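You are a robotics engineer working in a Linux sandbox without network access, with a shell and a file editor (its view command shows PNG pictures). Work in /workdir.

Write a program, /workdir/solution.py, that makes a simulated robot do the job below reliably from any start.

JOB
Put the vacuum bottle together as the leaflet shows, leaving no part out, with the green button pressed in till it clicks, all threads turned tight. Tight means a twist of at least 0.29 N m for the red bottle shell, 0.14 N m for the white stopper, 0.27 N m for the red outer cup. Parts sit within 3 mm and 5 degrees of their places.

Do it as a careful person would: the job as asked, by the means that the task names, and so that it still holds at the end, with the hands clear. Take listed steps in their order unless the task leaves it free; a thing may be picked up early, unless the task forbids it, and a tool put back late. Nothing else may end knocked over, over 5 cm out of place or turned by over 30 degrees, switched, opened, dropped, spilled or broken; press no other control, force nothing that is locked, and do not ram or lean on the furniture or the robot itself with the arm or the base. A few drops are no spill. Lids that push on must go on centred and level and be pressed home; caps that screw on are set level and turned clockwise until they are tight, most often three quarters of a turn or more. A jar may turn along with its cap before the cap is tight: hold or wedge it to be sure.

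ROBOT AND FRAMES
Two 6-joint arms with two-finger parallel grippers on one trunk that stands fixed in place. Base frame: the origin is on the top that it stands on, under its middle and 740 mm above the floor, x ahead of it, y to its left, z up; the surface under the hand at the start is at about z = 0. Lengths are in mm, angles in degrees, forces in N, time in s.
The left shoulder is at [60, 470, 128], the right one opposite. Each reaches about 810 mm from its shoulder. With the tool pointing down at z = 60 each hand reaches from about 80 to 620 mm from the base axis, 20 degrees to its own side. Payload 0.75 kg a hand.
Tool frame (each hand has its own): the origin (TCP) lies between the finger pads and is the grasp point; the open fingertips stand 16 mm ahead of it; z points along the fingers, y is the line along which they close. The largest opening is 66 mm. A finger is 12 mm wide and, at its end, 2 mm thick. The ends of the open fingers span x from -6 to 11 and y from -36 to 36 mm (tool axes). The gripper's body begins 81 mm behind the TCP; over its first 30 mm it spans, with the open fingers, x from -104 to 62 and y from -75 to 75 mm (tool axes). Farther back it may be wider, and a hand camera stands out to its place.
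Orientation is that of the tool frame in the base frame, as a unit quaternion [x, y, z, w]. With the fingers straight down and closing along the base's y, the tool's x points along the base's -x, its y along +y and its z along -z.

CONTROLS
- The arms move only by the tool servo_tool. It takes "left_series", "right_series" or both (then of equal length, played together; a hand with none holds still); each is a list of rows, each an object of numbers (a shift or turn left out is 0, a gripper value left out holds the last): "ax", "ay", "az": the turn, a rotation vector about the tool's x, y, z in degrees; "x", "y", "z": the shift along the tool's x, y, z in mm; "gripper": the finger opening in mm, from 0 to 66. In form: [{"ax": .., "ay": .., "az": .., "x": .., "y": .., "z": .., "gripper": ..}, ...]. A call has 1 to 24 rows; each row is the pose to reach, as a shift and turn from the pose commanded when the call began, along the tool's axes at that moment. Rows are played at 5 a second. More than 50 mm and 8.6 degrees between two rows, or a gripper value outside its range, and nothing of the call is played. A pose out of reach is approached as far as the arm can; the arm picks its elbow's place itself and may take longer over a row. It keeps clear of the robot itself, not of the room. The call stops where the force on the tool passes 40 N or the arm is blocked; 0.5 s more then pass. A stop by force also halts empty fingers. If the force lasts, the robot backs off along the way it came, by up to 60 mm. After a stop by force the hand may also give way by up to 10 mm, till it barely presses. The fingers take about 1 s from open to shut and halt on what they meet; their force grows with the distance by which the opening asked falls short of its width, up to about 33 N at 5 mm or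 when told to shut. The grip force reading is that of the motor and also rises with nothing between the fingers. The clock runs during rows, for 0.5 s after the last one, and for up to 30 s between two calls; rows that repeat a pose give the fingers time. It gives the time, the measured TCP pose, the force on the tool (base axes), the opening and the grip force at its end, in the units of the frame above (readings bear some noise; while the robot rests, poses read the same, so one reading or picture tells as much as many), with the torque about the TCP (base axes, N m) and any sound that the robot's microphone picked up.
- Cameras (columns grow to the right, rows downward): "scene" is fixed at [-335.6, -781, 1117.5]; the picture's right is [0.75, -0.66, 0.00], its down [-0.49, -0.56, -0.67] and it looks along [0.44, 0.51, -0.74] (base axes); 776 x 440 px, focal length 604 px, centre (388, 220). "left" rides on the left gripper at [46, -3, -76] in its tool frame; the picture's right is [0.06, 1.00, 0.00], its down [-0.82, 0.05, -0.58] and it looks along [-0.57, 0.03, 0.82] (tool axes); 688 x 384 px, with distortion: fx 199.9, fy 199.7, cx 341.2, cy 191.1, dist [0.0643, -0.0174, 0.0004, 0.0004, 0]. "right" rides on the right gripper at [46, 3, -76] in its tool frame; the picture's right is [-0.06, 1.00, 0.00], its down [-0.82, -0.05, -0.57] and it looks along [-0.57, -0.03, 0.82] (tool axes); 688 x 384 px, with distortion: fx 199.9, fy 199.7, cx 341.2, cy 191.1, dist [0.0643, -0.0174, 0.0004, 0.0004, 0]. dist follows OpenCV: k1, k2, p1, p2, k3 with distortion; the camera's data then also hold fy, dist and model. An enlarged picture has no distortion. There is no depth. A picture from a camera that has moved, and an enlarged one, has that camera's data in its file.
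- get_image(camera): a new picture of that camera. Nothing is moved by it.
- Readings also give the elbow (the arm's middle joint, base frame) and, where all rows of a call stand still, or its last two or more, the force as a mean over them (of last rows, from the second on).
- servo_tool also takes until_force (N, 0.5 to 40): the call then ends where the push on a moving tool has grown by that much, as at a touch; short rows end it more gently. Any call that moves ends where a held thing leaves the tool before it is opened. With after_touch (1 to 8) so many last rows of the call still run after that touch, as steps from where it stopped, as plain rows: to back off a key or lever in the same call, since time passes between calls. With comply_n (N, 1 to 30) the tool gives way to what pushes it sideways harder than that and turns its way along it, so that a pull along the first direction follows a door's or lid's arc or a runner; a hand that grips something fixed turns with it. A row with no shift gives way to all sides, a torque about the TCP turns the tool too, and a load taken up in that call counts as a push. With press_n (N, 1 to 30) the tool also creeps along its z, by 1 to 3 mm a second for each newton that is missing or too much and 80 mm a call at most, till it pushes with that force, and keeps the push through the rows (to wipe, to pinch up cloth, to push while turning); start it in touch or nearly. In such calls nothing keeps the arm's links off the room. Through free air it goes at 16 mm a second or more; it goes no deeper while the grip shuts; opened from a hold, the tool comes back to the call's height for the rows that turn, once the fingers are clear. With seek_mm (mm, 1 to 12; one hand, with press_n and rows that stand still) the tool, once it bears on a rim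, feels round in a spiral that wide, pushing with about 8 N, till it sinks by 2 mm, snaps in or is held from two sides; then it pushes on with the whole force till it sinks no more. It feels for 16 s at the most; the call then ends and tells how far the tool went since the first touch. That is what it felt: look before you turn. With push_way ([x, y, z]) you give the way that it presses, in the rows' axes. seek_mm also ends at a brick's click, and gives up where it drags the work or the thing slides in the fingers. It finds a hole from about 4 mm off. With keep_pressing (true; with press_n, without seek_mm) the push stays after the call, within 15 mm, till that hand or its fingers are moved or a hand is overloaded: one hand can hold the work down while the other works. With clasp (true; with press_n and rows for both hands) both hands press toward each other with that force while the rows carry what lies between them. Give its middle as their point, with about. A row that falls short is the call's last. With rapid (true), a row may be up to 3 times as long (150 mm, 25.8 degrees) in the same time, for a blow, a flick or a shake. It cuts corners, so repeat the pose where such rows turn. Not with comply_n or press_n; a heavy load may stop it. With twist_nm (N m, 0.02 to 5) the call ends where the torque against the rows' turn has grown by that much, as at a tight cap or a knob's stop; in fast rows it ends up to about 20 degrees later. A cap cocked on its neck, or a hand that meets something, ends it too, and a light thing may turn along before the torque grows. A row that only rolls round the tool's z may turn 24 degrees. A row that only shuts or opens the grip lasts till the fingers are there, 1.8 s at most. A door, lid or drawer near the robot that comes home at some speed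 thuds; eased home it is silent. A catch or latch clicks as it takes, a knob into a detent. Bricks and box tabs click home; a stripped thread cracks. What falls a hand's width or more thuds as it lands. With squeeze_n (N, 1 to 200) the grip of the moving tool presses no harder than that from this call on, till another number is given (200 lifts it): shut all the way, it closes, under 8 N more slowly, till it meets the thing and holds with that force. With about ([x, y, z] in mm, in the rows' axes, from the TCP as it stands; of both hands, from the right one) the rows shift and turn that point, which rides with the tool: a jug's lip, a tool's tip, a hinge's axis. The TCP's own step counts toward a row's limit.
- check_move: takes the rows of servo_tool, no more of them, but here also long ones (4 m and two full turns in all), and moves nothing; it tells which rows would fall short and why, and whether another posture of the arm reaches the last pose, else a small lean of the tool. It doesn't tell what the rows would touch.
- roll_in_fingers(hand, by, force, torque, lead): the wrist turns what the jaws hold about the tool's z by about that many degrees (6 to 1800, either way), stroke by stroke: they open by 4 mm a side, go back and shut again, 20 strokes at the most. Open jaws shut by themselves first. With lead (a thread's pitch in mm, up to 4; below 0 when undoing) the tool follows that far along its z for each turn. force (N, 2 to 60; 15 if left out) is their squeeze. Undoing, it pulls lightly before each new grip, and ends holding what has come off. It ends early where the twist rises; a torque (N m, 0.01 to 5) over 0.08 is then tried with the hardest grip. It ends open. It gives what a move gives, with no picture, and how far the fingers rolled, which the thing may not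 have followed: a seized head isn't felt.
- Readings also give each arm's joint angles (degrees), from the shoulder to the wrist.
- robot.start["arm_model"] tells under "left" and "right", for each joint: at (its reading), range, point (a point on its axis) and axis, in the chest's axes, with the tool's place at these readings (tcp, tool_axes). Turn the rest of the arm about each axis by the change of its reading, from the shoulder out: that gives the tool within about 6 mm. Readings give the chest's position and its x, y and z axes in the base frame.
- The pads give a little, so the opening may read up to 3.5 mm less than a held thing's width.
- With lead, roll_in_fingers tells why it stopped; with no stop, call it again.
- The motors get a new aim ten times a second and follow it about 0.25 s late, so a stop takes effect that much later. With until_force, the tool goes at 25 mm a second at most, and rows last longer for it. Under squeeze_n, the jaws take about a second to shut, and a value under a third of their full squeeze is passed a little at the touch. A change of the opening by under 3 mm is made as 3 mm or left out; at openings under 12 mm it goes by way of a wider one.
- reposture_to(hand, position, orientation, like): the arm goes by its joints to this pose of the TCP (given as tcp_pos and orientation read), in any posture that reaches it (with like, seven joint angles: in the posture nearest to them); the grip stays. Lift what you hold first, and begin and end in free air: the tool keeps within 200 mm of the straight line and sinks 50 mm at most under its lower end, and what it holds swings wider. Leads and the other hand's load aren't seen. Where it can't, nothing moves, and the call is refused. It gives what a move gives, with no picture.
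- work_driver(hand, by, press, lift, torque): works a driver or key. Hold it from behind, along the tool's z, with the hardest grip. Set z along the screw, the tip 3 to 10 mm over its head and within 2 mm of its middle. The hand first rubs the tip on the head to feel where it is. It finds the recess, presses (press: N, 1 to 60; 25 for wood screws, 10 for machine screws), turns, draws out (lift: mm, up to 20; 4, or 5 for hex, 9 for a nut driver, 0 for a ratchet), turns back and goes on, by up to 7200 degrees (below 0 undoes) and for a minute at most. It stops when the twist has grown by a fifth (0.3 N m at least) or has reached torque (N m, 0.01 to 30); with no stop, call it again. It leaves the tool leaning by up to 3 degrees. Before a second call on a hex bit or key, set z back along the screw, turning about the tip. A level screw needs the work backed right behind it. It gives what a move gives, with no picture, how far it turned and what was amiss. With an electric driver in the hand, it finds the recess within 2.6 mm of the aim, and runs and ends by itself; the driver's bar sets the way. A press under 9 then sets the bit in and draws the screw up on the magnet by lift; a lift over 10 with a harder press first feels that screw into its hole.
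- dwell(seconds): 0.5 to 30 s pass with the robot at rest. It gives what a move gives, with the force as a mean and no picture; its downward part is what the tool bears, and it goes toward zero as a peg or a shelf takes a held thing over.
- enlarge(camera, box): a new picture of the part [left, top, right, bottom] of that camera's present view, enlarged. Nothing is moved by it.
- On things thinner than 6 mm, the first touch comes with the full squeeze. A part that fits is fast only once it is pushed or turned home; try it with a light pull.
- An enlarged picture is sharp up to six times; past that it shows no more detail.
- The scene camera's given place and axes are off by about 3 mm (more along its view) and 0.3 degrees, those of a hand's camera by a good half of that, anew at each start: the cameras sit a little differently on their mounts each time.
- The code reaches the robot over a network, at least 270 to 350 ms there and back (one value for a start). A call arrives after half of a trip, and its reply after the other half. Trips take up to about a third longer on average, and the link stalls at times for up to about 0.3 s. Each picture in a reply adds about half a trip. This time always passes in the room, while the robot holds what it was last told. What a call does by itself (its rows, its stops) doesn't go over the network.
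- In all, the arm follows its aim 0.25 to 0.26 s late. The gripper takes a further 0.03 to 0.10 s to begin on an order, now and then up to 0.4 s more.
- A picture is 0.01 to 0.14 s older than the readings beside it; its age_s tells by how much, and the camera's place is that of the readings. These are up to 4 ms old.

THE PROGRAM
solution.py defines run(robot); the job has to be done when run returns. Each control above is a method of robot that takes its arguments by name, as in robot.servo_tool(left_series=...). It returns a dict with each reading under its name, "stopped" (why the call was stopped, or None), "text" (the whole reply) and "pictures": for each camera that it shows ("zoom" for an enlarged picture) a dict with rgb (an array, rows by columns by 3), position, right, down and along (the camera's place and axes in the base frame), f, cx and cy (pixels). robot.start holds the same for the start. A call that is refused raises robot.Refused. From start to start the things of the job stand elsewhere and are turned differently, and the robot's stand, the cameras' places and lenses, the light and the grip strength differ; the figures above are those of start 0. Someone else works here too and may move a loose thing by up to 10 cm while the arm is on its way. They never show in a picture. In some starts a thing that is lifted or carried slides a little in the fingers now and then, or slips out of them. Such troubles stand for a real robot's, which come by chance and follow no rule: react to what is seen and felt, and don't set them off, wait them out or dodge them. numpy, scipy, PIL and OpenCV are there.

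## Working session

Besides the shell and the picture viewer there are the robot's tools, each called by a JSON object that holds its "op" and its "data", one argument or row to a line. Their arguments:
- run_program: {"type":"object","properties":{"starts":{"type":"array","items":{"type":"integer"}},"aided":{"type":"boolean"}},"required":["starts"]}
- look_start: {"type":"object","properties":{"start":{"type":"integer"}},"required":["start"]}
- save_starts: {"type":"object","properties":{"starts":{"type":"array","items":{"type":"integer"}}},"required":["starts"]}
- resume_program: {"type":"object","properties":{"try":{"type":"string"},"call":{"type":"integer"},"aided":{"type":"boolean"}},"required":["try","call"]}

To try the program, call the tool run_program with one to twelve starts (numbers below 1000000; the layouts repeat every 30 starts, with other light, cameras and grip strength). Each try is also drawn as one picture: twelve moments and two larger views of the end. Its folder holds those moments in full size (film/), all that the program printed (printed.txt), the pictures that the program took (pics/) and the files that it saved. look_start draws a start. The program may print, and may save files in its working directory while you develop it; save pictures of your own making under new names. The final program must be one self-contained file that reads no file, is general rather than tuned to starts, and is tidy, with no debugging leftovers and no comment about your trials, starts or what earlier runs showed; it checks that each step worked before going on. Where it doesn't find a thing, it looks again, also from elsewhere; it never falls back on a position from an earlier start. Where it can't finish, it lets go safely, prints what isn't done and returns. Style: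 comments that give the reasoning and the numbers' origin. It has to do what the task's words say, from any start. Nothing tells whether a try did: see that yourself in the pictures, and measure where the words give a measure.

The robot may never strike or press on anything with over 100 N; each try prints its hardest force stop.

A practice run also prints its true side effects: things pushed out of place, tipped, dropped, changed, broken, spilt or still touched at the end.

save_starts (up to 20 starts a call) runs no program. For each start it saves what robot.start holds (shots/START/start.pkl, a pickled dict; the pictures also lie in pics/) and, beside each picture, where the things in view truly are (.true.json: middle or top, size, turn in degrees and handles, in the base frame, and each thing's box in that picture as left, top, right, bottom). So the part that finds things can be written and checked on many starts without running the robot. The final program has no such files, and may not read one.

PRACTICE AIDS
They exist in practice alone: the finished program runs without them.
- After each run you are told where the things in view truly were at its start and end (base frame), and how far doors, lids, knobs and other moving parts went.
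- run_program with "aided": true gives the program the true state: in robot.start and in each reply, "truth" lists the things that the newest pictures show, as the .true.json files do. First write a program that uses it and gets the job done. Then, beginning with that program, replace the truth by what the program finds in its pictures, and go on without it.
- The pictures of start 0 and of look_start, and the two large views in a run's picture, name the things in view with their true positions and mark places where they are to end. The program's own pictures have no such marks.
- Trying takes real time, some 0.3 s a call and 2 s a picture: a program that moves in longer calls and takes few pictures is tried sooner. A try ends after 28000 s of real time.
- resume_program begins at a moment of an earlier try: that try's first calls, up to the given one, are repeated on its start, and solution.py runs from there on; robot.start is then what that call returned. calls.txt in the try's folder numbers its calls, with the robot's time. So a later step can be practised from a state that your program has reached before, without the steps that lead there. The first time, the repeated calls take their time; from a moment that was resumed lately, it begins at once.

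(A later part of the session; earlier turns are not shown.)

```bash
cd /workdir && V=1 dev/L 45_2019 421 530 | grep -v "LOOK\|joints" | cut -c1-200 | head -150
```

```text
[421 749s] HOLD ring True 31.50 [0.57 0.84]
[421 749s] PECK ring 37 [0. 0. 0.]
[422 749s] MISS [ -2.07   2.11 -12.24] [-1.16  0.01 -0.05] sd [0.4  0.36 0.45]
[423 752s]   . servo l 3 tcp [310.6 -84.5 211.2] lag [-0.35 -3.67  2.78 -0.43 -1.76  0.03] F [3.4, -8.2, 3.0] M [0.04, 0.02, 0.03] w 31.50 31.30  
[424 753s]   . servo l 3 tcp [307.  -85.5 218.4] lag [-0.88 -3.5   2.59 -0.34 -1.68  0.09] F [3.3, -7.1, 3.0] M [0.06, -0.01, 0.06] w 31.50 31.90  
[425 755s]   . servo l 2 tcp [304.5 -84.4 218.3] lag [-0.47 -3.14  2.   -0.59 -1.5   0.04] F [-1.5, 1.5, -1.8] M [-0.04, 0.0, -0.02] w 31.50 32.30  
[426 756s]   . servo l 2 tcp [305.  -84.5 210.9] lag [-0.47 -2.13  2.14 -0.39 -1.99 -0.04] F [-4.0, 6.5, -2.7] M [-0.05, -0.04, -0.05] w 31.50 31.90  
[427 757s]   . servo l 2 tcp [305.7 -86.3 216.7] lag [-0.77 -3.48  2.23 -0.14 -1.35  0.48] F [2.0, -4.4, 0.1] M [-0.04, 0.06, 0.07] w 31.50 31.60  
[428 757s] HOLD ring True 31.50 [0.78 0.79]
[428 757s] MISS [-1.32  1.59 -4.26] [ 0.7  -0.03  0.15] sd [0.59 0.5  0.42]
[429 760s]   . servo l 2 tcp [305.4 -84.6 216.1] lag [-0.5  -2.25  1.73 -0.54 -1.39 -0.25] F [-0.3, 1.0, -0.9] M [0.06, 0.02, -0.04] w 31.50 32.20  
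[430 761s]   . servo l 2 tcp [304.6 -85.1 216.6] lag [-0.51 -2.22  1.48 -0.58 -0.99  0.53] F [-1.2, 1.8, -0.6] M [-0.04, -0.02, 0.03] w 31.50 31.80  
[431 762s]   . servo l 2 tcp [303.9 -84.9 220.9] lag [-0.46 -2.62  3.   -0.28 -2.48 -0.54] F [-3.4, 7.0, -2.5] M [-0.05, -0.04, -0.02] w 31.50 32.30  
[432 764s]   . servo l 3 tcp [306.2 -87.3 219.4] lag [-0.85 -3.69  3.11 -0.07 -1.85 -0.24] F [3.9, -7.3, 2.1] M [0.02, 0.07, -0.01] w 31.50 31.80  
[433 765s]   . servo l 3 tcp [305.8 -87.6 220.9] lag [-0.81 -3.7   3.41 -0.3  -2.03  0.09] F [3.5, -7.1, 2.8] M [-0.02, 0.08, 0.02] w 31.50 31.60  
[434 765s] HOLD ring True 31.50 [0.78 0.8 ]
[434 765s] MISS [-1.82  2.79 -6.78] [0.85 0.33 0.26] sd [0.41 0.45 0.35]
[435 768s]   . servo l 2 tcp [304.3 -85.3 219.1] lag [-0.53 -2.23  2.35 -0.26 -1.88 -0.36] F [-2.8, 6.2, -3.5] M [-0.04, -0.02, -0.06] w 31.50 32.00  
[436 769s]   . servo l 3 tcp [305.5 -86.9 223.1] lag [-0.87 -3.59  3.64  0.   -2.45  0.14] F [2.2, -4.9, 1.6] M [0.01, 0.09, 0.05] w 31.50 31.70  
[437 771s]   . servo l 3 tcp [306.  -87.8 220.1] lag [-0.76 -3.56  3.02 -0.38 -1.69 -0.07] F [4.5, -6.9, 1.8] M [-0.01, 0.08, -0.03] w 31.50 32.00  
[438 772s]   . servo l 3 tcp [304.2 -88.3 222.4] lag [-0.49 -3.56  3.39 -0.24 -2.03 -0.08] F [3.5, -6.3, 2.4] M [0.07, 0.03, 0.0] w 31.50 32.30  
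[439 774s]   . servo l 3 tcp [304.8 -87.3 221.9] lag [-0.49 -3.58  3.43 -0.2  -2.28 -0.09] F [0.7, 0.6, -0.4] M [-0.06, -0.02, 0.04] w 31.50 31.90  
[440 774s] HOLD ring True 31.50 [0.78 0.78]
[440 774s] MISS [-1.04  2.6  -9.27] [0.7  0.5  0.23] sd [0.41 0.44 0.36]
[441 777s]   . servo l 3 tcp [305.  -88.2 223.7] lag [-0.48 -3.59  3.69 -0.46 -2.15 -0.02] F [3.0, -6.6, 1.7] M [0.05, 0.02, -0.01] w 31.50 32.00  
[442 778s]   . servo l 4 tcp [304.8 -87.9 220.2] lag [-0.5  -3.58  3.08 -0.23 -1.87 -0.03] F [2.1, -3.5, 0.0] M [-0.06, -0.01, -0.01] w 31.50 32.20  
[443 780s]   . servo l 3 tcp [304.6 -88.2 218.1] lag [-0.49 -3.51  2.52 -0.13 -1.41 -0.04] F [2.8, -8.0, 1.9] M [0.09, 0.0, 0.0] w 31.50 32.10  
[444 781s]   . servo l 2 tcp [303.7 -86.3 217.1] lag [-0.53 -3.48  2.49 -0.38 -1.75  0.46] F [0.2, 1.0, -1.9] M [-0.04, 0.02, 0.02] w 31.50 32.40  
[445 782s]   . servo l 2 tcp [303.3 -85.2 219.5] lag [-0.54 -2.21  2.15 -0.38 -1.7   0.  ] F [-2.5, 3.8, -1.4] M [0.0, 0.03, -0.04] w 31.50 32.20  
[446 782s] HOLD ring True 31.50 [0.78 0.8 ]
[447 786s]   . servo l 6 tcp [305.2 -88.3 219.3] lag [-0.49 -3.54  2.91 -0.28 -1.6  -0.33] F [3.0, -6.8, 2.4] M [0.08, 0.06, -0.04] w 31.50 31.90  
[447 786s] SINK ring to 41.37 F 0 got [ 1.75 -3.91 48.89]
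[448 788s]   . servo l 6 tcp [305.3 -86.6 204.1] lag [-0.52 -2.09  2.69 -0.25 -1.45 -0.21] F [-0.3, 0.6, 0.4] M [-0.03, -0.01, 0.02] w 31.50 32.40  
[448 788s] SINK ring to 40.89 F 4 got [ 1.57 -1.6  34.99]
[449 790s]   . servo l 5 tcp [304.7 -85.8 193.6] lag [-0.56 -1.66  2.14 -0.04 -1.23  0.15] F [1.0, -0.9, 2.0] M [0.01, 0.03, -0.02] w 31.50 31.80  
[449 790s] SINK ring to 29.00 F 4 got [ 0.94 -0.84 24.39]
[449 790s] PECK ring 25 [0. 0. 0.]
[450 790s] MISS [0.11 1.98 4.75] [-0.35  0.14  0.02] sd [0.78 0.32 1.93]
[451 792s]   . servo l 2 tcp [304.2 -85.4 198.5] lag [-0.49 -3.65  1.79 -0.28 -1.75 -0.41] F [0.3, -0.1, -1.7] M [-0.04, -0.01, -0.04] w 31.50 32.10  
[452 792s] HOLD ring True 31.50 [0.78 0.63]
[452 792s] MISS [-1.04 -0.21  1.5 ] [-1.13  0.28  0.12] sd [0.33 0.38 0.32]
[453 795s]   . servo l 2 tcp [303.9 -87.2 205. ] lag [-0.54 -3.33  1.5  -0.22 -1.38 -0.12] F [-0.7, 1.4, -3.2] M [0.0, -0.03, -0.03] w 31.50 32.50  
[454 796s]   . servo l 2 tcp [305.  -88.1 205.4] lag [-0.24 -3.89  3.2  -0.44 -2.15  0.2 ] F [4.2, -8.0, 1.5] M [0.05, 0.04, 0.05] w 31.50 31.70  
[455 797s]   . servo l 3 tcp [305.5 -88.3 205.6] lag [-0.49 -3.58  2.58 -0.31 -1.45 -0.  ] F [4.0, -7.2, 2.5] M [0.03, 0.06, 0.01] w 31.50 32.00  
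[456 799s]   . servo l 2 tcp [304.7 -86.6 204.6] lag [-0.49 -3.45  2.31 -0.46 -1.56  0.31] F [0.5, -2.6, -0.8] M [-0.04, 0.01, 0.06] w 31.50 32.40  
[457 800s]   . servo l 2 tcp [304.9 -85.2 206.4] lag [-0.58 -2.21  2.08 -0.38 -1.69 -0.51] F [-3.1, 6.2, -3.2] M [-0.02, 0.0, -0.05] w 31.50 32.20  
[458 800s] HOLD ring True 31.50 [0.78 0.66]
[458 800s] MISS [-0.99  0.51 -6.37] [-0.06  0.33  0.39] sd [0.34 0.4  0.32]
[459 803s]   . servo l 3 tcp [304.6 -87.1 209.6] lag [-0.52 -3.57  3.41 -0.39 -2.55 -0.1 ] F [2.3, -2.4, 0.5] M [0.08, 0.03, 0.02] w 31.50 31.80  
[460 804s]   . servo l 3 tcp [305.1 -88.2 210. ] lag [-0.53 -3.61  3.43 -0.15 -2.18 -0.11] F [1.1, -4.5, 0.7] M [0.05, 0.01, 0.02] w 31.50 32.40  
[461 806s]   . servo l 3 tcp [304.7 -87.3 209. ] lag [-0.52 -3.59  3.34 -0.1  -2.42 -0.12] F [0.3, -0.6, -1.0] M [-0.04, -0.07, 0.09] w 31.50 32.00  
[462 807s]   . servo l 3 tcp [305.  -87.8 211.9] lag [-0.52 -3.56  3.72 -0.24 -2.49 -0.13] F [3.1, -6.5, 1.4] M [0.04, -0.01, 0.01] w 31.50 31.70  
[463 809s]   . servo l 4 tcp [305.1 -87.6 207. ] lag [-0.52 -3.44  2.62 -0.24 -1.7  -0.14] F [3.2, -5.7, 1.6] M [-0.06, 0.02, -0.05] w 31.50 32.40  
[464 809s] HOLD ring True 31.50 [0.79 0.7 ]
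[464 809s] MISS [-1.37  2.94 -7.01] [0.81 0.44 0.06] sd [0.52 0.46 0.36]
[465 812s]   . servo l 2 tcp [304.3 -86.  206.3] lag [-0.55 -2.24  2.12 -0.23 -1.6   0.04] F [0.3, -0.9, 0.7] M [-0.01, 0.03, 0.03] w 31.50 31.60  
[466 813s]   . servo l 2 tcp [304.4 -85.5 197.9] lag [-0.55 -1.94  1.72 -0.33 -1.64 -0.11] F [-2.0, 6.1, -1.8] M [-0.01, -0.02, -0.02] w 31.50 32.30  
[467 814s]   . servo l 2 tcp [304.6 -87.8 209.4] lag [-0.48 -3.41  2.35 -0.18 -1.86 -0.47] F [1.7, -3.1, -1.2] M [0.07, -0.05, -0.07] w 31.50 31.90  
[468 816s]   . servo l 3 tcp [306.  -88.7 206.3] lag [-0.54 -3.89  3.3  -0.26 -1.96  0.35] F [3.2, -8.8, 1.9] M [0.07, 0.06, -0.01] w 31.50 31.90  
[469 817s]   . servo l 3 tcp [305.5 -88.1 206. ] lag [-0.53 -3.69  2.92 -0.26 -1.82  0.4 ] F [5.2, -7.7, 1.1] M [0.06, 0.05, 0.0] w 31.50 32.20  
[470 817s] HOLD ring True 31.50 [0.79 0.64]
[471 821s]   . servo l 6 tcp [306.2 -88.4 204.2] lag [-0.51 -3.64  2.86 -0.43 -1.57  0.3 ] F [4.0, -7.2, 2.0] M [0.06, 0.05, 0.0] w 31.50 32.50  
[471 821s] SINK ring to 27.74 F 0 got [ 2.5  -3.87 33.88]
[472 823s]   . servo l 6 tcp [304.5 -85.  189.3] lag [-0.51 -1.46  1.61 -0.2  -0.95 -0.11] F [-1.6, 0.1, 1.1] M [-0.05, 0.01, 0.04] w 31.50 32.50  
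[472 823s] SINK ring to 25.88 F 4 got [ 0.82  0.03 20.18]
[473 824s]   . servo l 4 tcp [304.5 -85.  180.8] lag [-0.49 -1.45  1.65 -0.27 -0.96 -0.15] F [-0.5, -0.5, 1.1] M [0.04, 0.01, 0.1] w 31.50 31.70  
[473 824s] SINK ring to 17.00 F 4 got [ 0.94  0.07 11.62]
[474 826s]   . servo l 5 tcp [304.1 -85.9 179.4] lag [-0.51 -2.89  1.51 -0.36 -1.39  0.04] F [1.1, -1.1, -0.1] M [0.05, -0.01, 0.04] w 31.50 32.80  
[474 826s] SINK ring to 3.62 F 0 got [ 0.45 -1.22  9.32]
[475 826s] HOLD ring True 31.50 [0.27 0.72]
[475 826s] DOWN? ring [1.08 8.93 0.8 ]
[475 826s] SETBACK ring it does not go down to its seat
[476 826s] HOLD ring True 31.50 [0.23 0.7 ]
[477 830s]   . servo l 8 tcp [305.8 -88.3 232.3] lag [-0.52 -2.29  2.19 -0.37 -1.77 -0.49] F [-3.1, 6.9, -4.0] M [-0.05, -0.04, -0.05] w 31.50 31.70  
[477 830s] STEP ring 2 
[477 830s] HOVER ring 0.94 2.00
[478 832s]   . servo l 2 tcp [306.2 -82.8 237.8] lag [-0.3  -3.    3.1  -0.31 -2.33 -0.25] F [-2.8, 5.7, -2.4] M [-0.07, 0.01, -0.04] w 31.50 32.00  
[479 832s] HOLD ring True 31.50 [0.57 0.84]
[479 832s] PECK ring 37 [0. 0. 0.]
[480 832s] MISS [ -2.17  -2.22 -25.2 ] [-0.23  0.31 -0.56] sd [0.43 0.36 0.44]
[481 836s]   . servo l 6 tcp [307.2 -86.9 216.9] lag [-0.73 -3.5   2.7  -0.44 -1.59  0.32] F [4.8, -7.7, 2.1] M [0.06, 0.0, 0.04] w 31.50 31.70  
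[482 838s]   . servo l 2 tcp [305.4 -84.5 216.9] lag [-0.37 -3.42  2.36 -0.88 -1.86  0.62] F [-0.6, 1.7, -2.6] M [-0.05, -0.02, 0.09] w 31.50 32.00  
[483 839s]   . servo l 2 tcp [303.9 -85.8 211.5] lag [-0.42 -2.18  2.29 -0.5  -1.92  0.55] F [-3.4, 6.5, -2.9] M [0.02, 0.02, 0.06] w 31.50 31.70  
[484 840s]   . servo l 2 tcp [306.7 -87.8 219.9] lag [-0.78 -3.97  3.63 -0.2  -2.08 -0.09] F [4.4, -7.1, 3.4] M [0.03, 0.05, -0.07] w 31.50 31.80  
[485 842s]   . servo l 3 tcp [306.5 -87.6 218.8] lag [-0.81 -3.86  3.24 -0.17 -1.88 -0.14] F [3.9, -6.3, 2.1] M [0.01, 0.05, -0.07] w 31.50 31.90  
[486 842s] HOLD ring True 31.50 [0.79 0.74]
[486 842s] MISS [-2.42  2.7  -6.17] [0.95 0.09 0.74] sd [0.4  0.47 0.35]
[487 844s]   . servo l 3 tcp [306.2 -87.  218.1] lag [-0.79 -3.74  3.06 -0.32 -2.08 -0.29] F [2.8, -4.6, 0.4] M [0.05, 0.05, -0.03] w 31.50 31.80  
[488 846s]   . servo l 3 tcp [305.9 -87.3 218.7] lag [-0.56 -3.71  3.08 -0.38 -2.03 -0.07] F [2.5, -5.0, 0.1] M [0.07, 0.02, 0.0] w 31.50 32.00  
[489 847s]   . servo l 3 tcp [305.8 -88.1 223.4] lag [-0.56 -3.74  3.89 -0.27 -2.36  0.14] F [3.0, -6.2, 2.1] M [0.1, -0.03, 0.03] w 31.50 32.10  
[490 849s]   . servo l 4 tcp [305.5 -88.1 223.1] lag [-0.57 -3.78  3.91 -0.04 -2.43  0.13] F [2.9, -6.3, 1.9] M [0.08, 0.06, 0.01] w 31.50 32.30  
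[491 851s]   . servo l 4 tcp [306.6 -88.2 221.5] lag [-0.58 -3.73  3.52 -0.18 -1.99  0.13] F [3.1, -7.6, 1.9] M [0.02, 0.02, 0.02] w 31.50 32.20  
[492 851s] HOLD ring True 31.50 [0.79 0.78]
[492 851s] MISS [-2.39  3.23 -9.05] [1.05 0.43 0.08] sd [0.42 0.47 0.35]
[493 854s]   . servo l 3 tcp [306.2 -87.3 219.1] lag [-0.8  -3.33  2.4  -0.22 -1.4  -0.12] F [3.9, -8.8, 2.5] M [0.06, 0.05, 0.06] w 31.50 32.70  
[494 855s]   . servo l 2 tcp [305.2 -86.3 219.7] lag [-0.51 -2.74  3.32 -0.26 -2.53 -0.38] F [-2.8, 7.3, -3.6] M [-0.03, -0.05, -0.01] w 31.50 31.80  
[495 856s]   . servo l 3 tcp [305.9 -88.7 219. ] lag [-0.84 -3.86  3.3  -0.08 -1.88  0.07] F [4.2, -8.3, 2.2] M [0.07, 0.01, 0.03] w 31.50 31.80  
[496 858s]   . servo l 3 tcp [305.7 -87.5 218. ] lag [-0.79 -3.85  3.27 -0.34 -2.22 -0.07] F [0.0, 0.5, -1.8] M [-0.04, -0.07, -0.07] w 31.50 31.80  
[497 859s]   . servo l 3 tcp [305.8 -88.7 219.8] lag [-0.54 -3.8   3.37 -0.46 -1.9   0.02] F [4.0, -7.4, 2.0] M [0.07, -0.02, 0.03] w 31.50 32.30  
[498 859s] HOLD ring True 31.50 [0.79 0.75]
[498 859s] MISS [-1.81  3.61 -7.25] [0.88 0.33 0.16] sd [0.44 0.45 0.35]
[499 862s]   . servo l 3 tcp [305.7 -89.  224.1] lag [-0.56 -3.84  4.17 -0.08 -2.38  0.  ] F [2.8, -5.1, 1.4] M [0.09, 0.0, -0.04] w 31.50 31.90  
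[500 864s]   . servo l 4 tcp [306.3 -88.9 220.1] lag [-0.57 -3.84  3.46 -0.15 -1.88 -0.11] F [2.2, -4.0, 0.3] M [-0.03, -0.02, 0.02] w 31.50 32.50  
[501 865s]   . servo l 3 tcp [305.5 -88.  218.2] lag [-0.58 -3.8   3.15 -0.19 -2.02 -0.12] F [0.7, -3.8, -0.2] M [-0.03, -0.02, 0.0] w 31.50 32.20  
[502 867s]   . servo l 3 tcp [306.1 -88.7 223.1] lag [-0.6  -3.8   3.92 -0.05 -2.24 -0.12] F [3.2, -6.5, 2.4] M [0.03, 0.03, 0.03] w 31.50 32.00  
[503 869s]   . servo l 4 tcp [305.5 -88.6 221.5] lag [-0.56 -3.79  3.66 -0.01 -2.17 -0.13] F [3.3, -6.4, 2.2] M [0.07, 0.04, -0.02] w 31.50 31.80  
[504 869s] HOLD ring True 31.50 [0.79 0.79]
[505 872s]   . servo l 6 tcp [306.6 -87.7 220.9] lag [-0.57 -3.69  3.29 -0.34 -2.01 -0.1 ] F [1.1, -2.7, 0.5] M [-0.1, 0.0, -0.04] w 31.50 31.40  
[505 872s] SINK ring to 42.83 F 0 got [ 2.75 -2.78 50.7 ]
[506 874s]   . servo l 6 tcp [305.1 -86.  206.5] lag [-0.58 -1.8   2.29 -0.03 -1.37  0.02] F [1.3, -2.1, 1.0] M [0.01, 0.03, 0.05] w 31.50 31.70  
[506 874s] SINK ring to 42.70 F 4 got [ 1.2  -0.62 37.34]
[507 876s]   . servo l 5 tcp [305.5 -87.2 195.1] lag [-0.6  -2.28  3.49  0.03 -2.1   0.06] F [-0.3, 0.7, 0.9] M [-0.04, 0.01, 0.06] w 31.50 32.00  
[507 876s] SINK ring to 29.34 F 4 got [ 1.67 -1.81 25.94]
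[507 876s] PECK ring 25 [0. 0. 0.]
[508 876s] MISS [-0.98  2.76  3.23] [-0.5   0.02  0.1 ] sd [0.75 0.33 1.8 ]
[509 878s]   . servo l 2 tcp [303.8 -87.3 202. ] lag [-0.49 -3.99  2.95 -0.25 -2.27  0.18] F [0.6, -1.9, 0.1] M [0.08, 0.02, 0.02] w 31.50 31.50  
[510 880s]   . servo l 2 tcp [306.6 -89.1 206.6] lag [-0.33 -4.12  3.79 -0.43 -2.28 -0.16] F [3.3, -7.1, 2.2] M [0.04, -0.05, -0.01] w 31.50 31.80  
[511 881s]   . servo l 3 tcp [306.3 -88.6 206.7] lag [-0.6  -3.81  3.2  -0.2  -1.88  0.06] F [5.4, -6.9, 2.6] M [0.08, -0.01, 0.04] w 31.50 32.40  
[512 883s]   . servo l 3 tcp [305.8 -87.9 206.3] lag [-0.59 -3.55  2.69 -0.2  -1.68  0.06] F [3.5, -7.9, 2.1] M [0.07, 0.0, 0.03] w 31.50 31.90  
[513 884s]   . servo l 2 tcp [304.6 -86.1 206.4] lag [-0.54 -3.31  2.41 -0.26 -1.88 -0.47] F [0.3, -0.6, -0.7] M [0.03, 0.03, -0.04] w 31.50 31.80  
[514 884s] HOLD ring True 31.50 [0.79 0.63]
[514 884s] MISS [-0.97 -0.07 -5.56] [-0.16 -0.21  0.44] sd [0.33 0.39 0.32]
[515 887s]   . servo l 2 tcp [305.6 -87.9 206.5] lag [-0.78 -3.56  2.77 -0.2  -1.81 -0.34] F [2.7, -6.1, 0.4] M [-0.02, 0.0, -0.08] w 31.50 31.90  
[516 888s]   . servo l 2 tcp [304.4 -85.7 206.2] lag [-0.49 -3.26  2.32 -0.5  -1.98 -0.17] F [-1.9, 2.3, -2.7] M [-0.05, -0.04, 0.03] w 31.50 32.20  
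[517 889s]   . servo l 3 tcp [303.7 -87.7 208.9] lag [-0.48 -3.6   3.3  -0.22 -2.5   0.1 ] F [1.3, -3.7, 1.1] M [0.02, 0.02, 0.03] w 31.50 31.70  
[518 891s]   . servo l 3 tcp [304.7 -88.7 209.5] lag [-0.48 -3.6   3.32  0.01 -2.1  -0.12] F [2.4, -6.4, 2.4] M [0.0, 0.04, 0.02] w 31.50 32.20  
[519 892s]   . servo l 3 tcp [304.8 -87.5 205.7] lag [-0.51 -3.52  2.58 -0.07 -1.84 -0.12] F [0.1, -1.6, -1.5] M [-0.01, -0.05, 0.05] w 31.50 31.80  
[520 895s]   . servo l 6 tcp [305.4 -88.4 206. ] lag [-0.48 -3.54  3.05 -0.35 -1.88  0.01] F [3.2, -6.3, 1.2] M [0.01, -0.04, 0.01] w 31.50 32.00  
[520 895s] SINK ring to 27.58 F 0 got [ 1.66 -3.58 35.71]
[521 897s]   . servo l 6 tcp [305.5 -85.7 192.5] lag [-0.53 -1.94  2.79 -0.37 -1.84  0.  ] F [-0.7, 0.1, 0.6] M [-0.04, 0.02, -0.06] w 31.50 31.90  
[521 897s] SINK ring to 27.71 F 4 got [ 1.54 -0.28 23.55]
[522 898s]   . servo l 5 tcp [304.8 -85.4 182.4] lag [-0.53 -1.48  1.99 -0.19 -1.22  0.  ] F [-0.2, -0.3, 2.5] M [0.08, 0.07, 0.01] w 31.50 32.20  
[522 898s] SINK ring to 17.00 F 4 got [ 0.93 -0.09 13.16]
[523 900s]   . servo l 5 tcp [305.4 -87.6 181.8] lag [-0.51 -3.19  2.12 -0.47 -1.45 -0.06] F [1.7, -4.5, 0.6] M [0.0, -0.02, 0.04] w 31.50 32.10  
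[523 900s] SINK ring to 5.16 F 0 got [ 1.72 -2.69 11.57]
[524 900s] HOLD ring False 31.50 [0.36 0.62]
[524 900s] DOWN? ring [ 0.47 11.19  0.91]
[524 900s] SETBACK ring it does not go down to its seat
[525 900s] HOLD ring True 31.50 [0.23 0.54]
[526 905s]   . servo l 7 tcp [305.7 -91.3 234.7] lag [-0.51 -2.88  3.61  0.11 -2.68 -0.7 ] F [-3.8, 7.2, -3.0] M [0.0, 0.01, -0.03] w 31.50 32.10  
[526 905s] STEP ring 3 
[526 905s] HOVER ring 0.64 2.00
[527 906s]   . servo l 2 tcp [305.8 -88.  233.2] lag [-0.19 -3.78  3.23 -0.37 -1.88 -0.33] F [3.7, -8.0, 3.2] M [0.04, 0.07, -0.05] w 31.50 32.00  
[528 906s] SLID ring [0.69 0.67 0.7  0.69]
[528 906s] HOLD ring True 31.50 [0.51 0.76]
[528 906s] PECK ring 37 [0. 0. 0.]
[529 906s] MISS [ -0.38   3.24 -22.64] [-2.57  0.12 -2.78] sd [0.45 0.34 0.43]
[530 910s]   . servo l 5 tcp [308.3 -85.5 219.2] lag [-0.19 -3.26  2.3  -0.73 -1.33  0.53] F [3.9, -7.5, 1.8] M [0.03, 0.02, 0.04] w 31.50 31.50  
```

```bash
cd /workdir && cat src/60_motion.py src/30_arm.py
```

```text
# ---------------------------------------------------------------------------------------------
# Moving the arms. Goals are true poses; the believed joint errors and the friction are made up for.

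class Arms:
    # Each joint is a spring with friction: it sags under a part of the hand's weight, and it only
    # moves once its command leads it by some play, which grows with that weight's lever.
    STIFFNESS = np.array([200, 240, 190, 95, 95, 12]) * 1e3  # N mm per radian
    SAGGING_WEIGHT = np.array([0, 10, 6, 5, 5, 0])  # N
    RUBBING_WEIGHT = np.array([0, 6.5, 5.7, 3, 3, 0])  # N
    IDLE_PLAY = np.array([0.25, 0.02, 0.02, 0.11, 0.11, 0.21]) * DEG
    ROW_SHIFT, ROW_TURN, ROWS = 36, 7 * DEG, 24  # within what servo_tool allows

    def __init__(self, robot, belief):
        self.robot, self.belief = robot, belief
        self.reply = robot.start
        self.aim = dict(belief.joints)  # the last command
        self.adrift = set(SIDES)  # the arms whose last command is known to half a degree only
        self.bias = {side: np.zeros(6) for side in SIDES}  # the sag beyond what is foreseen
        self.sounds = []

    def call(self, control, **arguments):
        try:
            reply = getattr(self.robot, control)(**arguments)
        except self.robot.Refused as refusal:
            self.adrift.update(SIDES)
            raise Setback(f'the robot refused: {refusal}') from refusal
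        if control != 'enlarge':
            self.reply = reply
            self.belief.read(reply)
            self.sounds.append(str(reply.get('heard')))
        return reply

    def anchor(self, side):
        """Rows count from the last command, which is unknown at first and after a stop: this gives
        an absolute one."""
        self.aim[side] = self.belief.joints[side] + self.friction(side, self.belief.joints[side])[0]
        pose = tool_pose(side, self.aim[side])
        vector = cv2.Rodrigues(pose[:3, :3])[0].ravel()
        quaternion = np.r_[unit(vector) * np.sin(length(vector) / 2), np.cos(length(vector) / 2)]
        try:
            self.call('reposture_to', hand=side, position=pose[:3, 3].tolist(), orientation=quaternion.tolist(),
                      like=self.reply[side + '_joint angles'])
        except Setback:
            return  # the bias takes up the difference
        self.adrift.discard(side)
        self.bias[side] = np.zeros(6)

    def friction(self, side, joints):
        """The middle and the half width of the range in which a command may lead the joints at rest."""
        lever = joint_twists(side, joints, carry(tool_pose(side, joints), -120 * EZ))[2] / self.STIFFNESS
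        return lever * self.SAGGING_WEIGHT, self.IDLE_PLAY + abs(lever) * self.RUBBING_WEIGHT

    def between(self, side, start, end, pace=1.0):
        """Evenly spaced joint angles after start and up to end, close enough to be rows."""
        for count in itertools.count(1):
            steps = np.linspace(start, end, count + 1)
            poses = [tool_pose(side, joints) for joints in steps]
            twists = np.array([twist_between(a, b) for a, b in zip(poses, poses[1:])])
            if (length(twists[:, :3]).max() <= pace * self.ROW_SHIFT and abs(end - start).max() <= count * 10 * DEG
                    and length(twists[:, 3:]).max() <= pace * self.ROW_TURN):
                return list(steps[1:])

    def send(self, side, aims, opening=None, **options):
        """Commands joint angles, one row each. Returns whether the robot stopped short."""
        aims = [step for a, b in zip([self.aim[side]] + aims, aims) for step in self.between(side, a, b, 1.15)]
        size = -(-len(aims) // -(-len(aims) // (self.ROWS - 3)))
        for first in range(0, len(aims), size):
            back = inverse(tool_pose(side, self.aim[side]))
            rows = []
            for self.aim[side] in aims[first:first + size]:
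                twist = twist_between(np.eye(4), back @ tool_pose(side, self.aim[side])) / np.repeat([1, DEG], 3)
                rows.append(dict(zip(('x', 'y', 'z', 'ax', 'ay', 'az'), twist.tolist())))
                if opening is not None:
                    rows[-1]['gripper'] = float(opening)
            reply = self.call('servo_tool', **{side + '_series': rows}, **options)
            if reply['stopped'] or 'out of reach' in reply['text']:
                self.aim[side] = self.belief.joints[side]  # as the robot does after a stop
                self.adrift.add(side)
                return True
        return False

    def follow(self, side, path, push=0, learn=True, **options):
        """Takes an arm through true joint angles, with a downward push in N at each of them."""
        error, last = self.belief.joint_error(side), self.belief.joints[side]
        start, lead, aims = last, np.zeros(6), []
        for joints, force in zip(path, np.broadcast_to(push, len(path))):
            goal = joints - error
            moving = abs(goal - last) > 0.1 * DEG
            lead, last = np.where(moving, np.sign(goal - last), lead), np.where(moving, goal, last)
            give = -force * joint_twists(side, joints, carry(tool_pose(side, joints), PAD))[2] / self.STIFFNESS
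            lead = np.where(abs(give) > 0.1 * DEG, np.sign(give), lead)
            sag, play = self.friction(side, joints)
            aims.append(goal + sag + self.bias[side] + lead * play + give)
        stopped = self.send(side, aims + aims[-1:], **options)
        if learn and not stopped:  # what is left of a short move in free air shows an unforeseen sag
            miss = goal - self.belief.joints[side]
            telling = (lead != 0) & (abs(goal - start).max() < 12 * DEG)
            share = np.where(abs(miss) > 0.3 * DEG, 0.6, 0.25)  # less than that is mostly scatter
            self.bias[side] = np.clip(self.bias[side] + share * miss * telling, -0.9 * DEG, 0.9 * DEG)
        return stopped

    def travel(self, side, stations, pace=1.0, **options):
        if side in self.adrift:
            self.anchor(side)
        stations = [self.belief.true_joints(side)] + list(stations)
        path = [step for a, b in zip(stations, stations[1:]) if (a != b).any() for step in self.between(side, a, b, pace)]
        self.bias[side] = self.bias[side] / 2
        if self.follow(side, path or stations[-1:], **options):
            raise Setback('the arm was stopped on its way')

    def straight(self, side, goal, step=12, start=None):
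        """The joint angles along a straight line of the fingertips."""
        start = self.belief.locate(side) if start is None else start
        twist = twist_between(start, goal, FINGERTIP)
        count = int(max(length(twist[:3]) / step, length(twist[3:]) / (4 * DEG))) + 1
        path = [joints_for(side, twisted(start, twist * (i + 1) / count, FINGERTIP)) for i in range(count)]
        if min(map(leeway, path)) < -5 * DEG:
            raise Setback('the hand cannot reach that far')
        return path

    def line(self, side, goal, step=12, **options):
        if self.follow(side, self.straight(side, goal, step), **options):
            raise Setback('the hand was stopped')

    def settle(self, side, goal, point=FINGERTIP, tolerance=0.8, slack=1.5):
        """Brings a point of the hand to its goal in free air, to within a tolerance sideways and a
        slack in height. The big joints stick and slip by a millimetre's worth, so the last bit is
        left to the wrist."""
        for _ in range(5):
            joints, pose = self.belief.true_joints(side), self.belief.locate(side)
            miss = twist_between(pose, goal, point)
            if length(miss[:2]) < tolerance and abs(miss[2]) < slack and length(miss[3:]) < 1 * DEG:
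                break
            change = joints_for(side, goal) - joints
            if abs(change).max() > 2 * DEG:
                self.line(side, goal, 6)
                continue
            rows = joint_twists(side, joints, carry(pose, point))
            rows, miss = (a / np.array([[0.3, 0.3, slack / 2, 0.5 * DEG, 0.5 * DEG, 1 * DEG]]).T
                          for a in (rows, miss[:, None]))
            options = []  # as few joints as will do: each that moves may miss by a tenth of a degree
            for used in itertools.product((0, 1), repeat=6):
                change = np.linalg.lstsq(rows * used, miss, rcond=None)[0]
                if (abs(change[:, 0]) > 0.1 * DEG).sum() == sum(used):
                    scatter = ((rows * used * 0.13 * DEG) ** 2).sum()
                    options.append((((rows @ change - miss) ** 2).sum() + scatter, change[:, 0]))
            change = min(options, key=lambda option: option[0])[1]
            if not change.any():
                break
            self.follow(side, [joints + change])

    def grip(self, side, goal):
        """Moves the fingers alone and slowly, since a quick grip would shoot a round part out of them.
        The gripper makes no step under 3 mm as asked, and needs two more rows to arrive."""
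        goal = np.clip(goal, 0, FULL_OPENING)
        for _ in range(2):
            start = self.belief.opening[side]
            widths = np.linspace(start, goal, int(abs(goal - start) / 3.2) + 1)[1:]
            if not len(widths):
                break
            rows = [{'gripper': float(width)} for width in (*widths, goal, goal)]
            if not self.call('servo_tool', **{side + '_series': rows})['stopped']:
                break
            self.aim[side] = self.belief.joints[side]
            self.adrift.add(side)
        return self.belief.opening[side]

    def twist(self, side):
        """The torque in N m against a clockwise turn of the hand."""
        return -tool_pose(side, self.belief.joints[side])[:3, 2] @ self.reply[side + '_wrist_torque']
# ---------------------------------------------------------------------------------------------
# The arms. Joints: yaw, shoulder, elbow, roll, pitch, spin. The lengths are those of arm_model.

SIDES = ('left', 'right')
SHOULDER = {'left': np.array([60., 470, 128]), 'right': np.array([60., -470, 128])}
READING_SIGN = {'left': np.array([-1, 1, 1, -1, 1, -1]), 'right': np.ones(6)}
JOINT_AXES = np.array([EZ, EY, EY, EZ, EY, EZ])
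LINKS = np.array([[0, 0, 0], [59.55, 0, 300], [0, 0, 300], [0, 0, 0], [0, 0, 0], [0, 0, 199.8]])
UPPER_LENGTH, FORE_LENGTH, KINK = length(LINKS[1]), length(LINKS[2]), np.arctan2(LINKS[1, 0], LINKS[1, 2])
# The joints' ranges less a reserve; the pitch also keeps off 0, where roll and spin fall together.
LOWEST = np.array([-150, -100, 19, -165, 14, -168]) * DEG
HIGHEST = np.array([150, 67, 170, 165, 121, 168]) * DEG
FULL_OPENING = 66


def other(side):
    return SIDES[side == 'left']


def chain(side, joints):
    """The frames of the six links, each at its joint, and of the tool."""
    pose, frames = shift(SHOULDER[side]), []
    for axis, angle, link in zip(JOINT_AXES, joints, LINKS):
        frames.append(pose @ turn(axis * angle))
        pose = frames[-1] @ shift(link)
    return frames + [pose]


def tool_pose(side, joints):
    return chain(side, joints)[-1]


def joint_twists(side, joints, point=np.zeros(3)):
    """The tool's twist about a point of the room for each joint."""
    frames = np.array(chain(side, joints)[:6])
    axes = np.einsum('nij,nj->ni', frames[:, :3, :3], JOINT_AXES)
    return np.c_[np.cross(axes, point - frames[:, :3, 3]), axes].T


def wrist_place(joints):
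    """How far the wrist is out from the yaw axis, and how high over the shoulder."""
    angles = np.array([joints[1] + KINK, joints[1] + joints[2]])
    return np.array([np.sin(angles), np.cos(angles)]) @ [UPPER_LENGTH, FORE_LENGTH]


def bend_for(radius, height):
    """Shoulder and elbow for a place of the wrist, with the elbow up; out of reach the arm is stretched."""
    cosine = (radius ** 2 + height ** 2 - UPPER_LENGTH ** 2 - FORE_LENGTH ** 2) / (2 * UPPER_LENGTH * FORE_LENGTH)
    bend = np.arccos(np.clip(cosine, -1, 1))
    ahead = np.arctan2(FORE_LENGTH * np.sin(bend), UPPER_LENGTH + FORE_LENGTH * np.cos(bend))
    return np.arctan2(radius, height) - ahead - KINK, bend + KINK


def with_wrist_at(joints, radius, height):
    """The posture with the wrist as near another place as is easy, and the hand leaning about as before."""
    shoulder, elbow = bend_for(np.clip(radius, 110, np.sqrt(570 ** 2 - height ** 2)), height)
    pitch = joints[4] - (shoulder + elbow - joints[1] - joints[2]) * np.cos(joints[3])
    return np.clip([joints[0], shoulder, elbow, joints[3], pitch, joints[5]], LOWEST, HIGHEST)


def joints_for(side, pose):
    wrist = carry(pose, -LINKS[5]) - SHOULDER[side]
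    yaw, (shoulder, elbow) = np.arctan2(wrist[1], wrist[0]), bend_for(length(wrist[:2]), wrist[2])
    m = turn(-EY * (shoulder + elbow)) @ turn(-EZ * yaw) @ pose
    return np.array([yaw, shoulder, elbow, np.arctan2(m[1, 2], m[0, 2]), np.arccos(np.clip(m[2, 2], -1, 1)),
                     np.arctan2(m[2, 1], -m[2, 0])])


def leeway(joints):
    """The least angle by which any joint stays inside its range. The wrist also has to keep 60 mm off
    the yaw axis, where a pose of the hand no longer tells the yaw."""
    return min((joints - LOWEST).min(), (HIGHEST - joints).min(), (wrist_place(joints)[0] - 60) / FORE_LENGTH)


# A finger, with y = 0 at the inside of its tip: a wedge whose inner face flares by 6 degrees. The
# first five corners span the three edges that the hand's camera sees against the background.
FINGER_CORNERS = np.array([(17.83, 22.75, -30), (8.58, 2.62, 16), (8.13, 0, 16), (-0.95, 0, 16), (-19.45, 5.21, -35),
                           (-0.95, 2.6, 16), (20, 5.2, -35), (-19, 22.7, -30)])
FINGER_ROOT = np.array(list(itertools.product((-28, 28), (6.5, 26), (-43, -56)))
                       + list(itertools.product((-19, 19), (6, 25), (-33, -75))))
FINGERS = {sign: Shape(Block(FINGER_CORNERS * [1, sign, 1], [(0, 1), (2, 3), (3, 4)]),
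                       Block(FINGER_ROOT * [1, sign, 1]), step=9) for sign in (1, -1)}
FINGERTIP = np.array([3.6, 0, 16])
PAD = np.array([2.5, 0, 13])  # where the fingers bear on what they hold
# Rail, camera, bracket and motors, in the tool's frame.
PALM = Shape(box((-21, 21), (-77, 77), (-100, -73)), box((20, 62), (-12, 12), (-95, -78)),
             box((-106, -25), (-23, 23), (-137, -90)), box((-38, 38), (-38, 38), (-200, -100)), step=16)
PEDESTAL = Shape(rod(75, 170, (0, 0, -128)), rod(120, 25, (0, 0, -128)), step=100)
UPPER_ARM = Shape(rod(45, 300), rod(62, 90, (35, 0, 250)), step=40)
FOREARM = Shape(rod(28, 300), rod(42, 140, (0, 0, 190)), rod(50, 90), step=30)


def hand_pieces(pose, opening):
    return [(PALM, pose)] + [(FINGERS[sign], pose @ shift(EY * sign * opening / 2)) for sign in (1, -1)]


def arm_pieces(side, joints, opening):
    frames = chain(side, joints)
    return [(UPPER_ARM, frames[1]), (FOREARM, frames[2])] + hand_pieces(frames[6], opening)


def skin_of(pieces):
    return np.concatenate([carry(pose, shape.skin) for shape, pose in pieces])


def clearance(points, pieces):
    """The least distance from any of the points to any of the pieces."""
    low, high = points.min(0), points.max(0)
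    gap = float(Turned.MARGIN)
    for shape, pose in pieces:
        middle = carry(pose, shape.middle)
        if length(middle - np.clip(middle, low, high)) - shape.reach < gap:
            gap = min(gap, shape.distance(carry(inverse(pose), points)).min())
    return gap
```

```bash
cd /workdir && cat dev/build.py | head -60; V=1 dev/L 45_2019 0 424 | grep " servo l\|repost\|PLAN ring\|STEP ring" | cut -c1-170 | tail -75
```

```text
"""build.py [final | extra files...]: joins src/*.py (and the dev hooks) into solution.py"""
import sys, glob
parts = [open(f).read().strip('\n') for f in sorted(glob.glob('/workdir/src/*.py'))]
if sys.argv[1:] != ['final']:
    parts += [open(f).read() for f in sys.argv[1:] if 'late' not in f] + [open('/workdir/dev/hooks.py').read()] + [open(f).read() for f in sys.argv[1:] if 'late' in f]
if sys.argv[1:] == ['final']:
    parts = ['\n'.join(l for l in p.split('\n') if not l.lstrip().startswith('log(')) for p in parts]
text = '\n\n\n'.join(parts) + '\n'
compile(text, 'solution.py', 'exec')
open('/workdir/solution.py', 'w').write(text)
print(text.count('\n'), 'lines')
[3 7s]   . servo l 20 tcp [268.8 452.2 237.7] lag [ 0.23 -0.54 -0.08 -0.11 -0.19  0.31] F [1.4, -0.2, 1.7] M [0.01, 0.04, 0.01] w 65.90 0.10  
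[66 112s]   . servo l 11 tcp [372.1 277.9 204.6] lag [-0.42 -0.49 -0.46  0.52 -0.85 -0.66] F [-1.9, 1.9, -0.9] M [0.01, 0.05, 0.0] w 65.90 0.00  
[67 116s]   . servo l 11 tcp [245.6  18.1 145.7] lag [-0.13 -0.57 -0.55  0.36 -0.79 -0.47] F [-1.2, 4.0, 0.1] M [0.04, -0.02, -0.01] w 65.90 0.20  
[70 121s]   . servo l 11 tcp [368.  289.4 203.2] lag [-0.01 -1.4   0.05 -0.09  0.26  0.39] F [1.7, -2.6, 0.5] M [-0.02, -0.08, 0.02] w 65.90 0.10  
[71 124s]   . servo l 11 tcp [270.7 450.7 239.5] lag [ 0.69 -1.04  0.58 -0.31 -0.2   1.02] F [1.4, -0.2, 1.4] M [0.01, -0.06, 0.05] w 65.90 0.20  
[206 351s]   . servo l 13 tcp [397.8 144.7 187.7] lag [-0.43 -1.08  0.3  -0.27 -0.83  0.19] F [-3.1, 3.2, -1.5] M [0.07, 0.04, 0.04] w 65.90 0.00  
[209 357s]   . servo l 14 tcp [272.5 449.3 241. ] lag [ 0.88 -1.29  0.83 -0.16 -0.04  0.76] F [2.1, -1.4, 1.6] M [-0.07, -0.03, -0.01] w 65.90 0.10  
[391 697s]   . servo l 11 tcp [347.4 256.1 218. ] lag [-0.75 -0.88  0.16  0.3  -0.46 -0.52] F [-0.6, 2.0, -0.2] M [0.01, 0.02, -0.03] w 65.90 0.10  
[392 700s]   . servo l 11 tcp [249.6  14.2 153.8] lag [-0.92 -0.75 -0.15  1.09 -0.42 -1.59] F [-0.7, 3.9, 0.5] M [0.02, -0.03, 0.04] w 65.90 0.10  
[394 700s] STEP ring 1 
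[395 706s]   . servo l 12 tcp [373.8 298.8 213.8] lag [-0.09 -1.67  0.99 -0.22 -0.16  0.14] F [2.4, -2.0, 1.9] M [-0.07, -0.08, 0.05] w 65.90 0.10  
[396 709s]   . servo l 11 tcp [273.3 450.4 239.5] lag [ 1.04 -1.51  1.02 -0.45  0.09  1.6 ] F [1.7, -1.1, 0.5] M [0.0, -0.04, 0.05] w 65.90 0.00  
[399 709s] PLAN ring 3.30 left
[400 715s]   . servo l 14 tcp [340.6 279.9  65.7] lag [-0.58 -0.8   0.97  0.55 -0.48 -0.68] F [0.4, -0.4, 1.3] M [0.01, 0.04, -0.01] w 50.00 0.10  
[403 718s]   . servo l 2 tcp [341.5 279.5  67. ] lag [-0.74 -1.69  1.07  0.24 -0.29 -0.71] F [2.7, -2.6, -0.7] M [0.04, -0.01, -0.05] w 50.00 0.20  
[405 720s]   . servo l 2 tcp [336.6 282.3  65.6] lag [-0.33 -1.03  0.26  0.04 -0.18 -0.28] F [-1.3, 1.9, -0.8] M [-0.06, -0.05, -0.01] w 50.00 0.00  
[406 721s]   . servo l 2 tcp [336.3 281.5  64.9] lag [-0.31 -1.06  0.22  0.36 -0.39 -0.75] F [-2.0, 1.0, -0.4] M [0.02, -0.01, 0.03] w 50.00 0.20  
[407 723s]   . servo l 2 tcp [336.9 281.4  66.2] lag [-0.31 -1.69  0.45  0.55 -0.51 -0.6 ] F [-0.7, 1.1, -1.7] M [-0.02, -0.04, 0.01] w 50.00 0.00  
[408 724s]   . servo l 2 tcp [337.  281.4  66.2] lag [-0.32 -1.04  0.2   0.18 -0.14 -0.76] F [-0.5, 0.3, -0.3] M [0.0, 0.02, 0.0] w 50.00 0.10  
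[409 726s]   . servo l 7 tcp [356.6 294.   29.3] lag [-0.08 -0.48  1.36  0.71 -0.9  -0.92] F [0.8, -0.3, 1.1] M [0.05, 0.07, -0.01] w 50.00 0.00  
[411 728s]   . servo l 2 tcp [354.8 296.   27.8] lag [-0.3  -0.36  0.57  0.38 -0.65 -1.04] F [-2.0, 1.7, 1.3] M [-0.09, -0.05, -0.04] w 50.20 0.30  
[412 729s]   . servo l 2 tcp [355.  295.8  27.7] lag [-0.32 -0.33  0.51  0.43 -0.85 -1.2 ] F [-1.9, 0.6, 2.6] M [-0.03, -0.01, 0.02] w 49.80 0.00  
[413 731s]   . servo l 2 tcp [354.9 296.4  27.9] lag [-0.33 -0.97  0.54  0.45 -0.79 -1.14] F [-1.9, 1.6, -0.2] M [-0.04, 0.03, -0.05] w 50.00 0.00  
[414 732s]   . servo l 2 tcp [355.5 295.9  27.7] lag [-0.36 -0.34  0.58  0.43 -0.93 -0.81] F [-3.6, 3.0, 5.0] M [-0.07, -0.03, 0.04] w 49.80 0.00  
[415 733s]   . servo l 2 tcp [355.4 296.   27.8] lag [-0.34 -0.94  0.58  0.25 -0.75 -1.01] F [-0.3, 1.4, -0.6] M [-0.06, -0.08, 0.02] w 50.00 0.10  
[416 736s]   . servo l 9 tcp [356.2 295.4  27.8] lag [-0.46 -0.92  0.63  0.29 -0.46 -1.21] F [0.9, 0.2, -0.4] M [0.01, 0.03, 0.02] w 31.50 32.10  
[417 738s]   . servo l 7 tcp [357.  293.9  67.3] lag [-0.36 -1.56  0.11  0.24 -0.05 -0.68] F [-0.9, 0.7, -2.9] M [-0.04, -0.06, -0.03] w 31.50 31.60  
[419 744s]   . servo l 16 tcp [394.3  85.5 147. ] lag [-0.71 -1.15  0.27 -0.22 -0.64  0.22] F [-3.1, 3.4, -1.7] M [-0.01, -0.01, 0.04] w 31.50 32.20  
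[420 749s]   . servo l 16 tcp [307.7 -87.  225.9] lag [-0.66 -2.74  3.12 -0.21 -2.43  0.18] F [-3.3, 6.9, -2.7] M [-0.06, 0.03, 0.05] w 31.50 32.20  
[423 752s]   . servo l 3 tcp [310.6 -84.5 211.2] lag [-0.35 -3.67  2.78 -0.43 -1.76  0.03] F [3.4, -8.2, 3.0] M [0.04, 0.02, 0.03] w 31.50 31.30  
[424 753s]   . servo l 3 tcp [307.  -85.5 218.4] lag [-0.88 -3.5   2.59 -0.34 -1.68  0.09] F [3.3, -7.1, 3.0] M [0.06, -0.01, 0.06] w 31.50 31.90  
```

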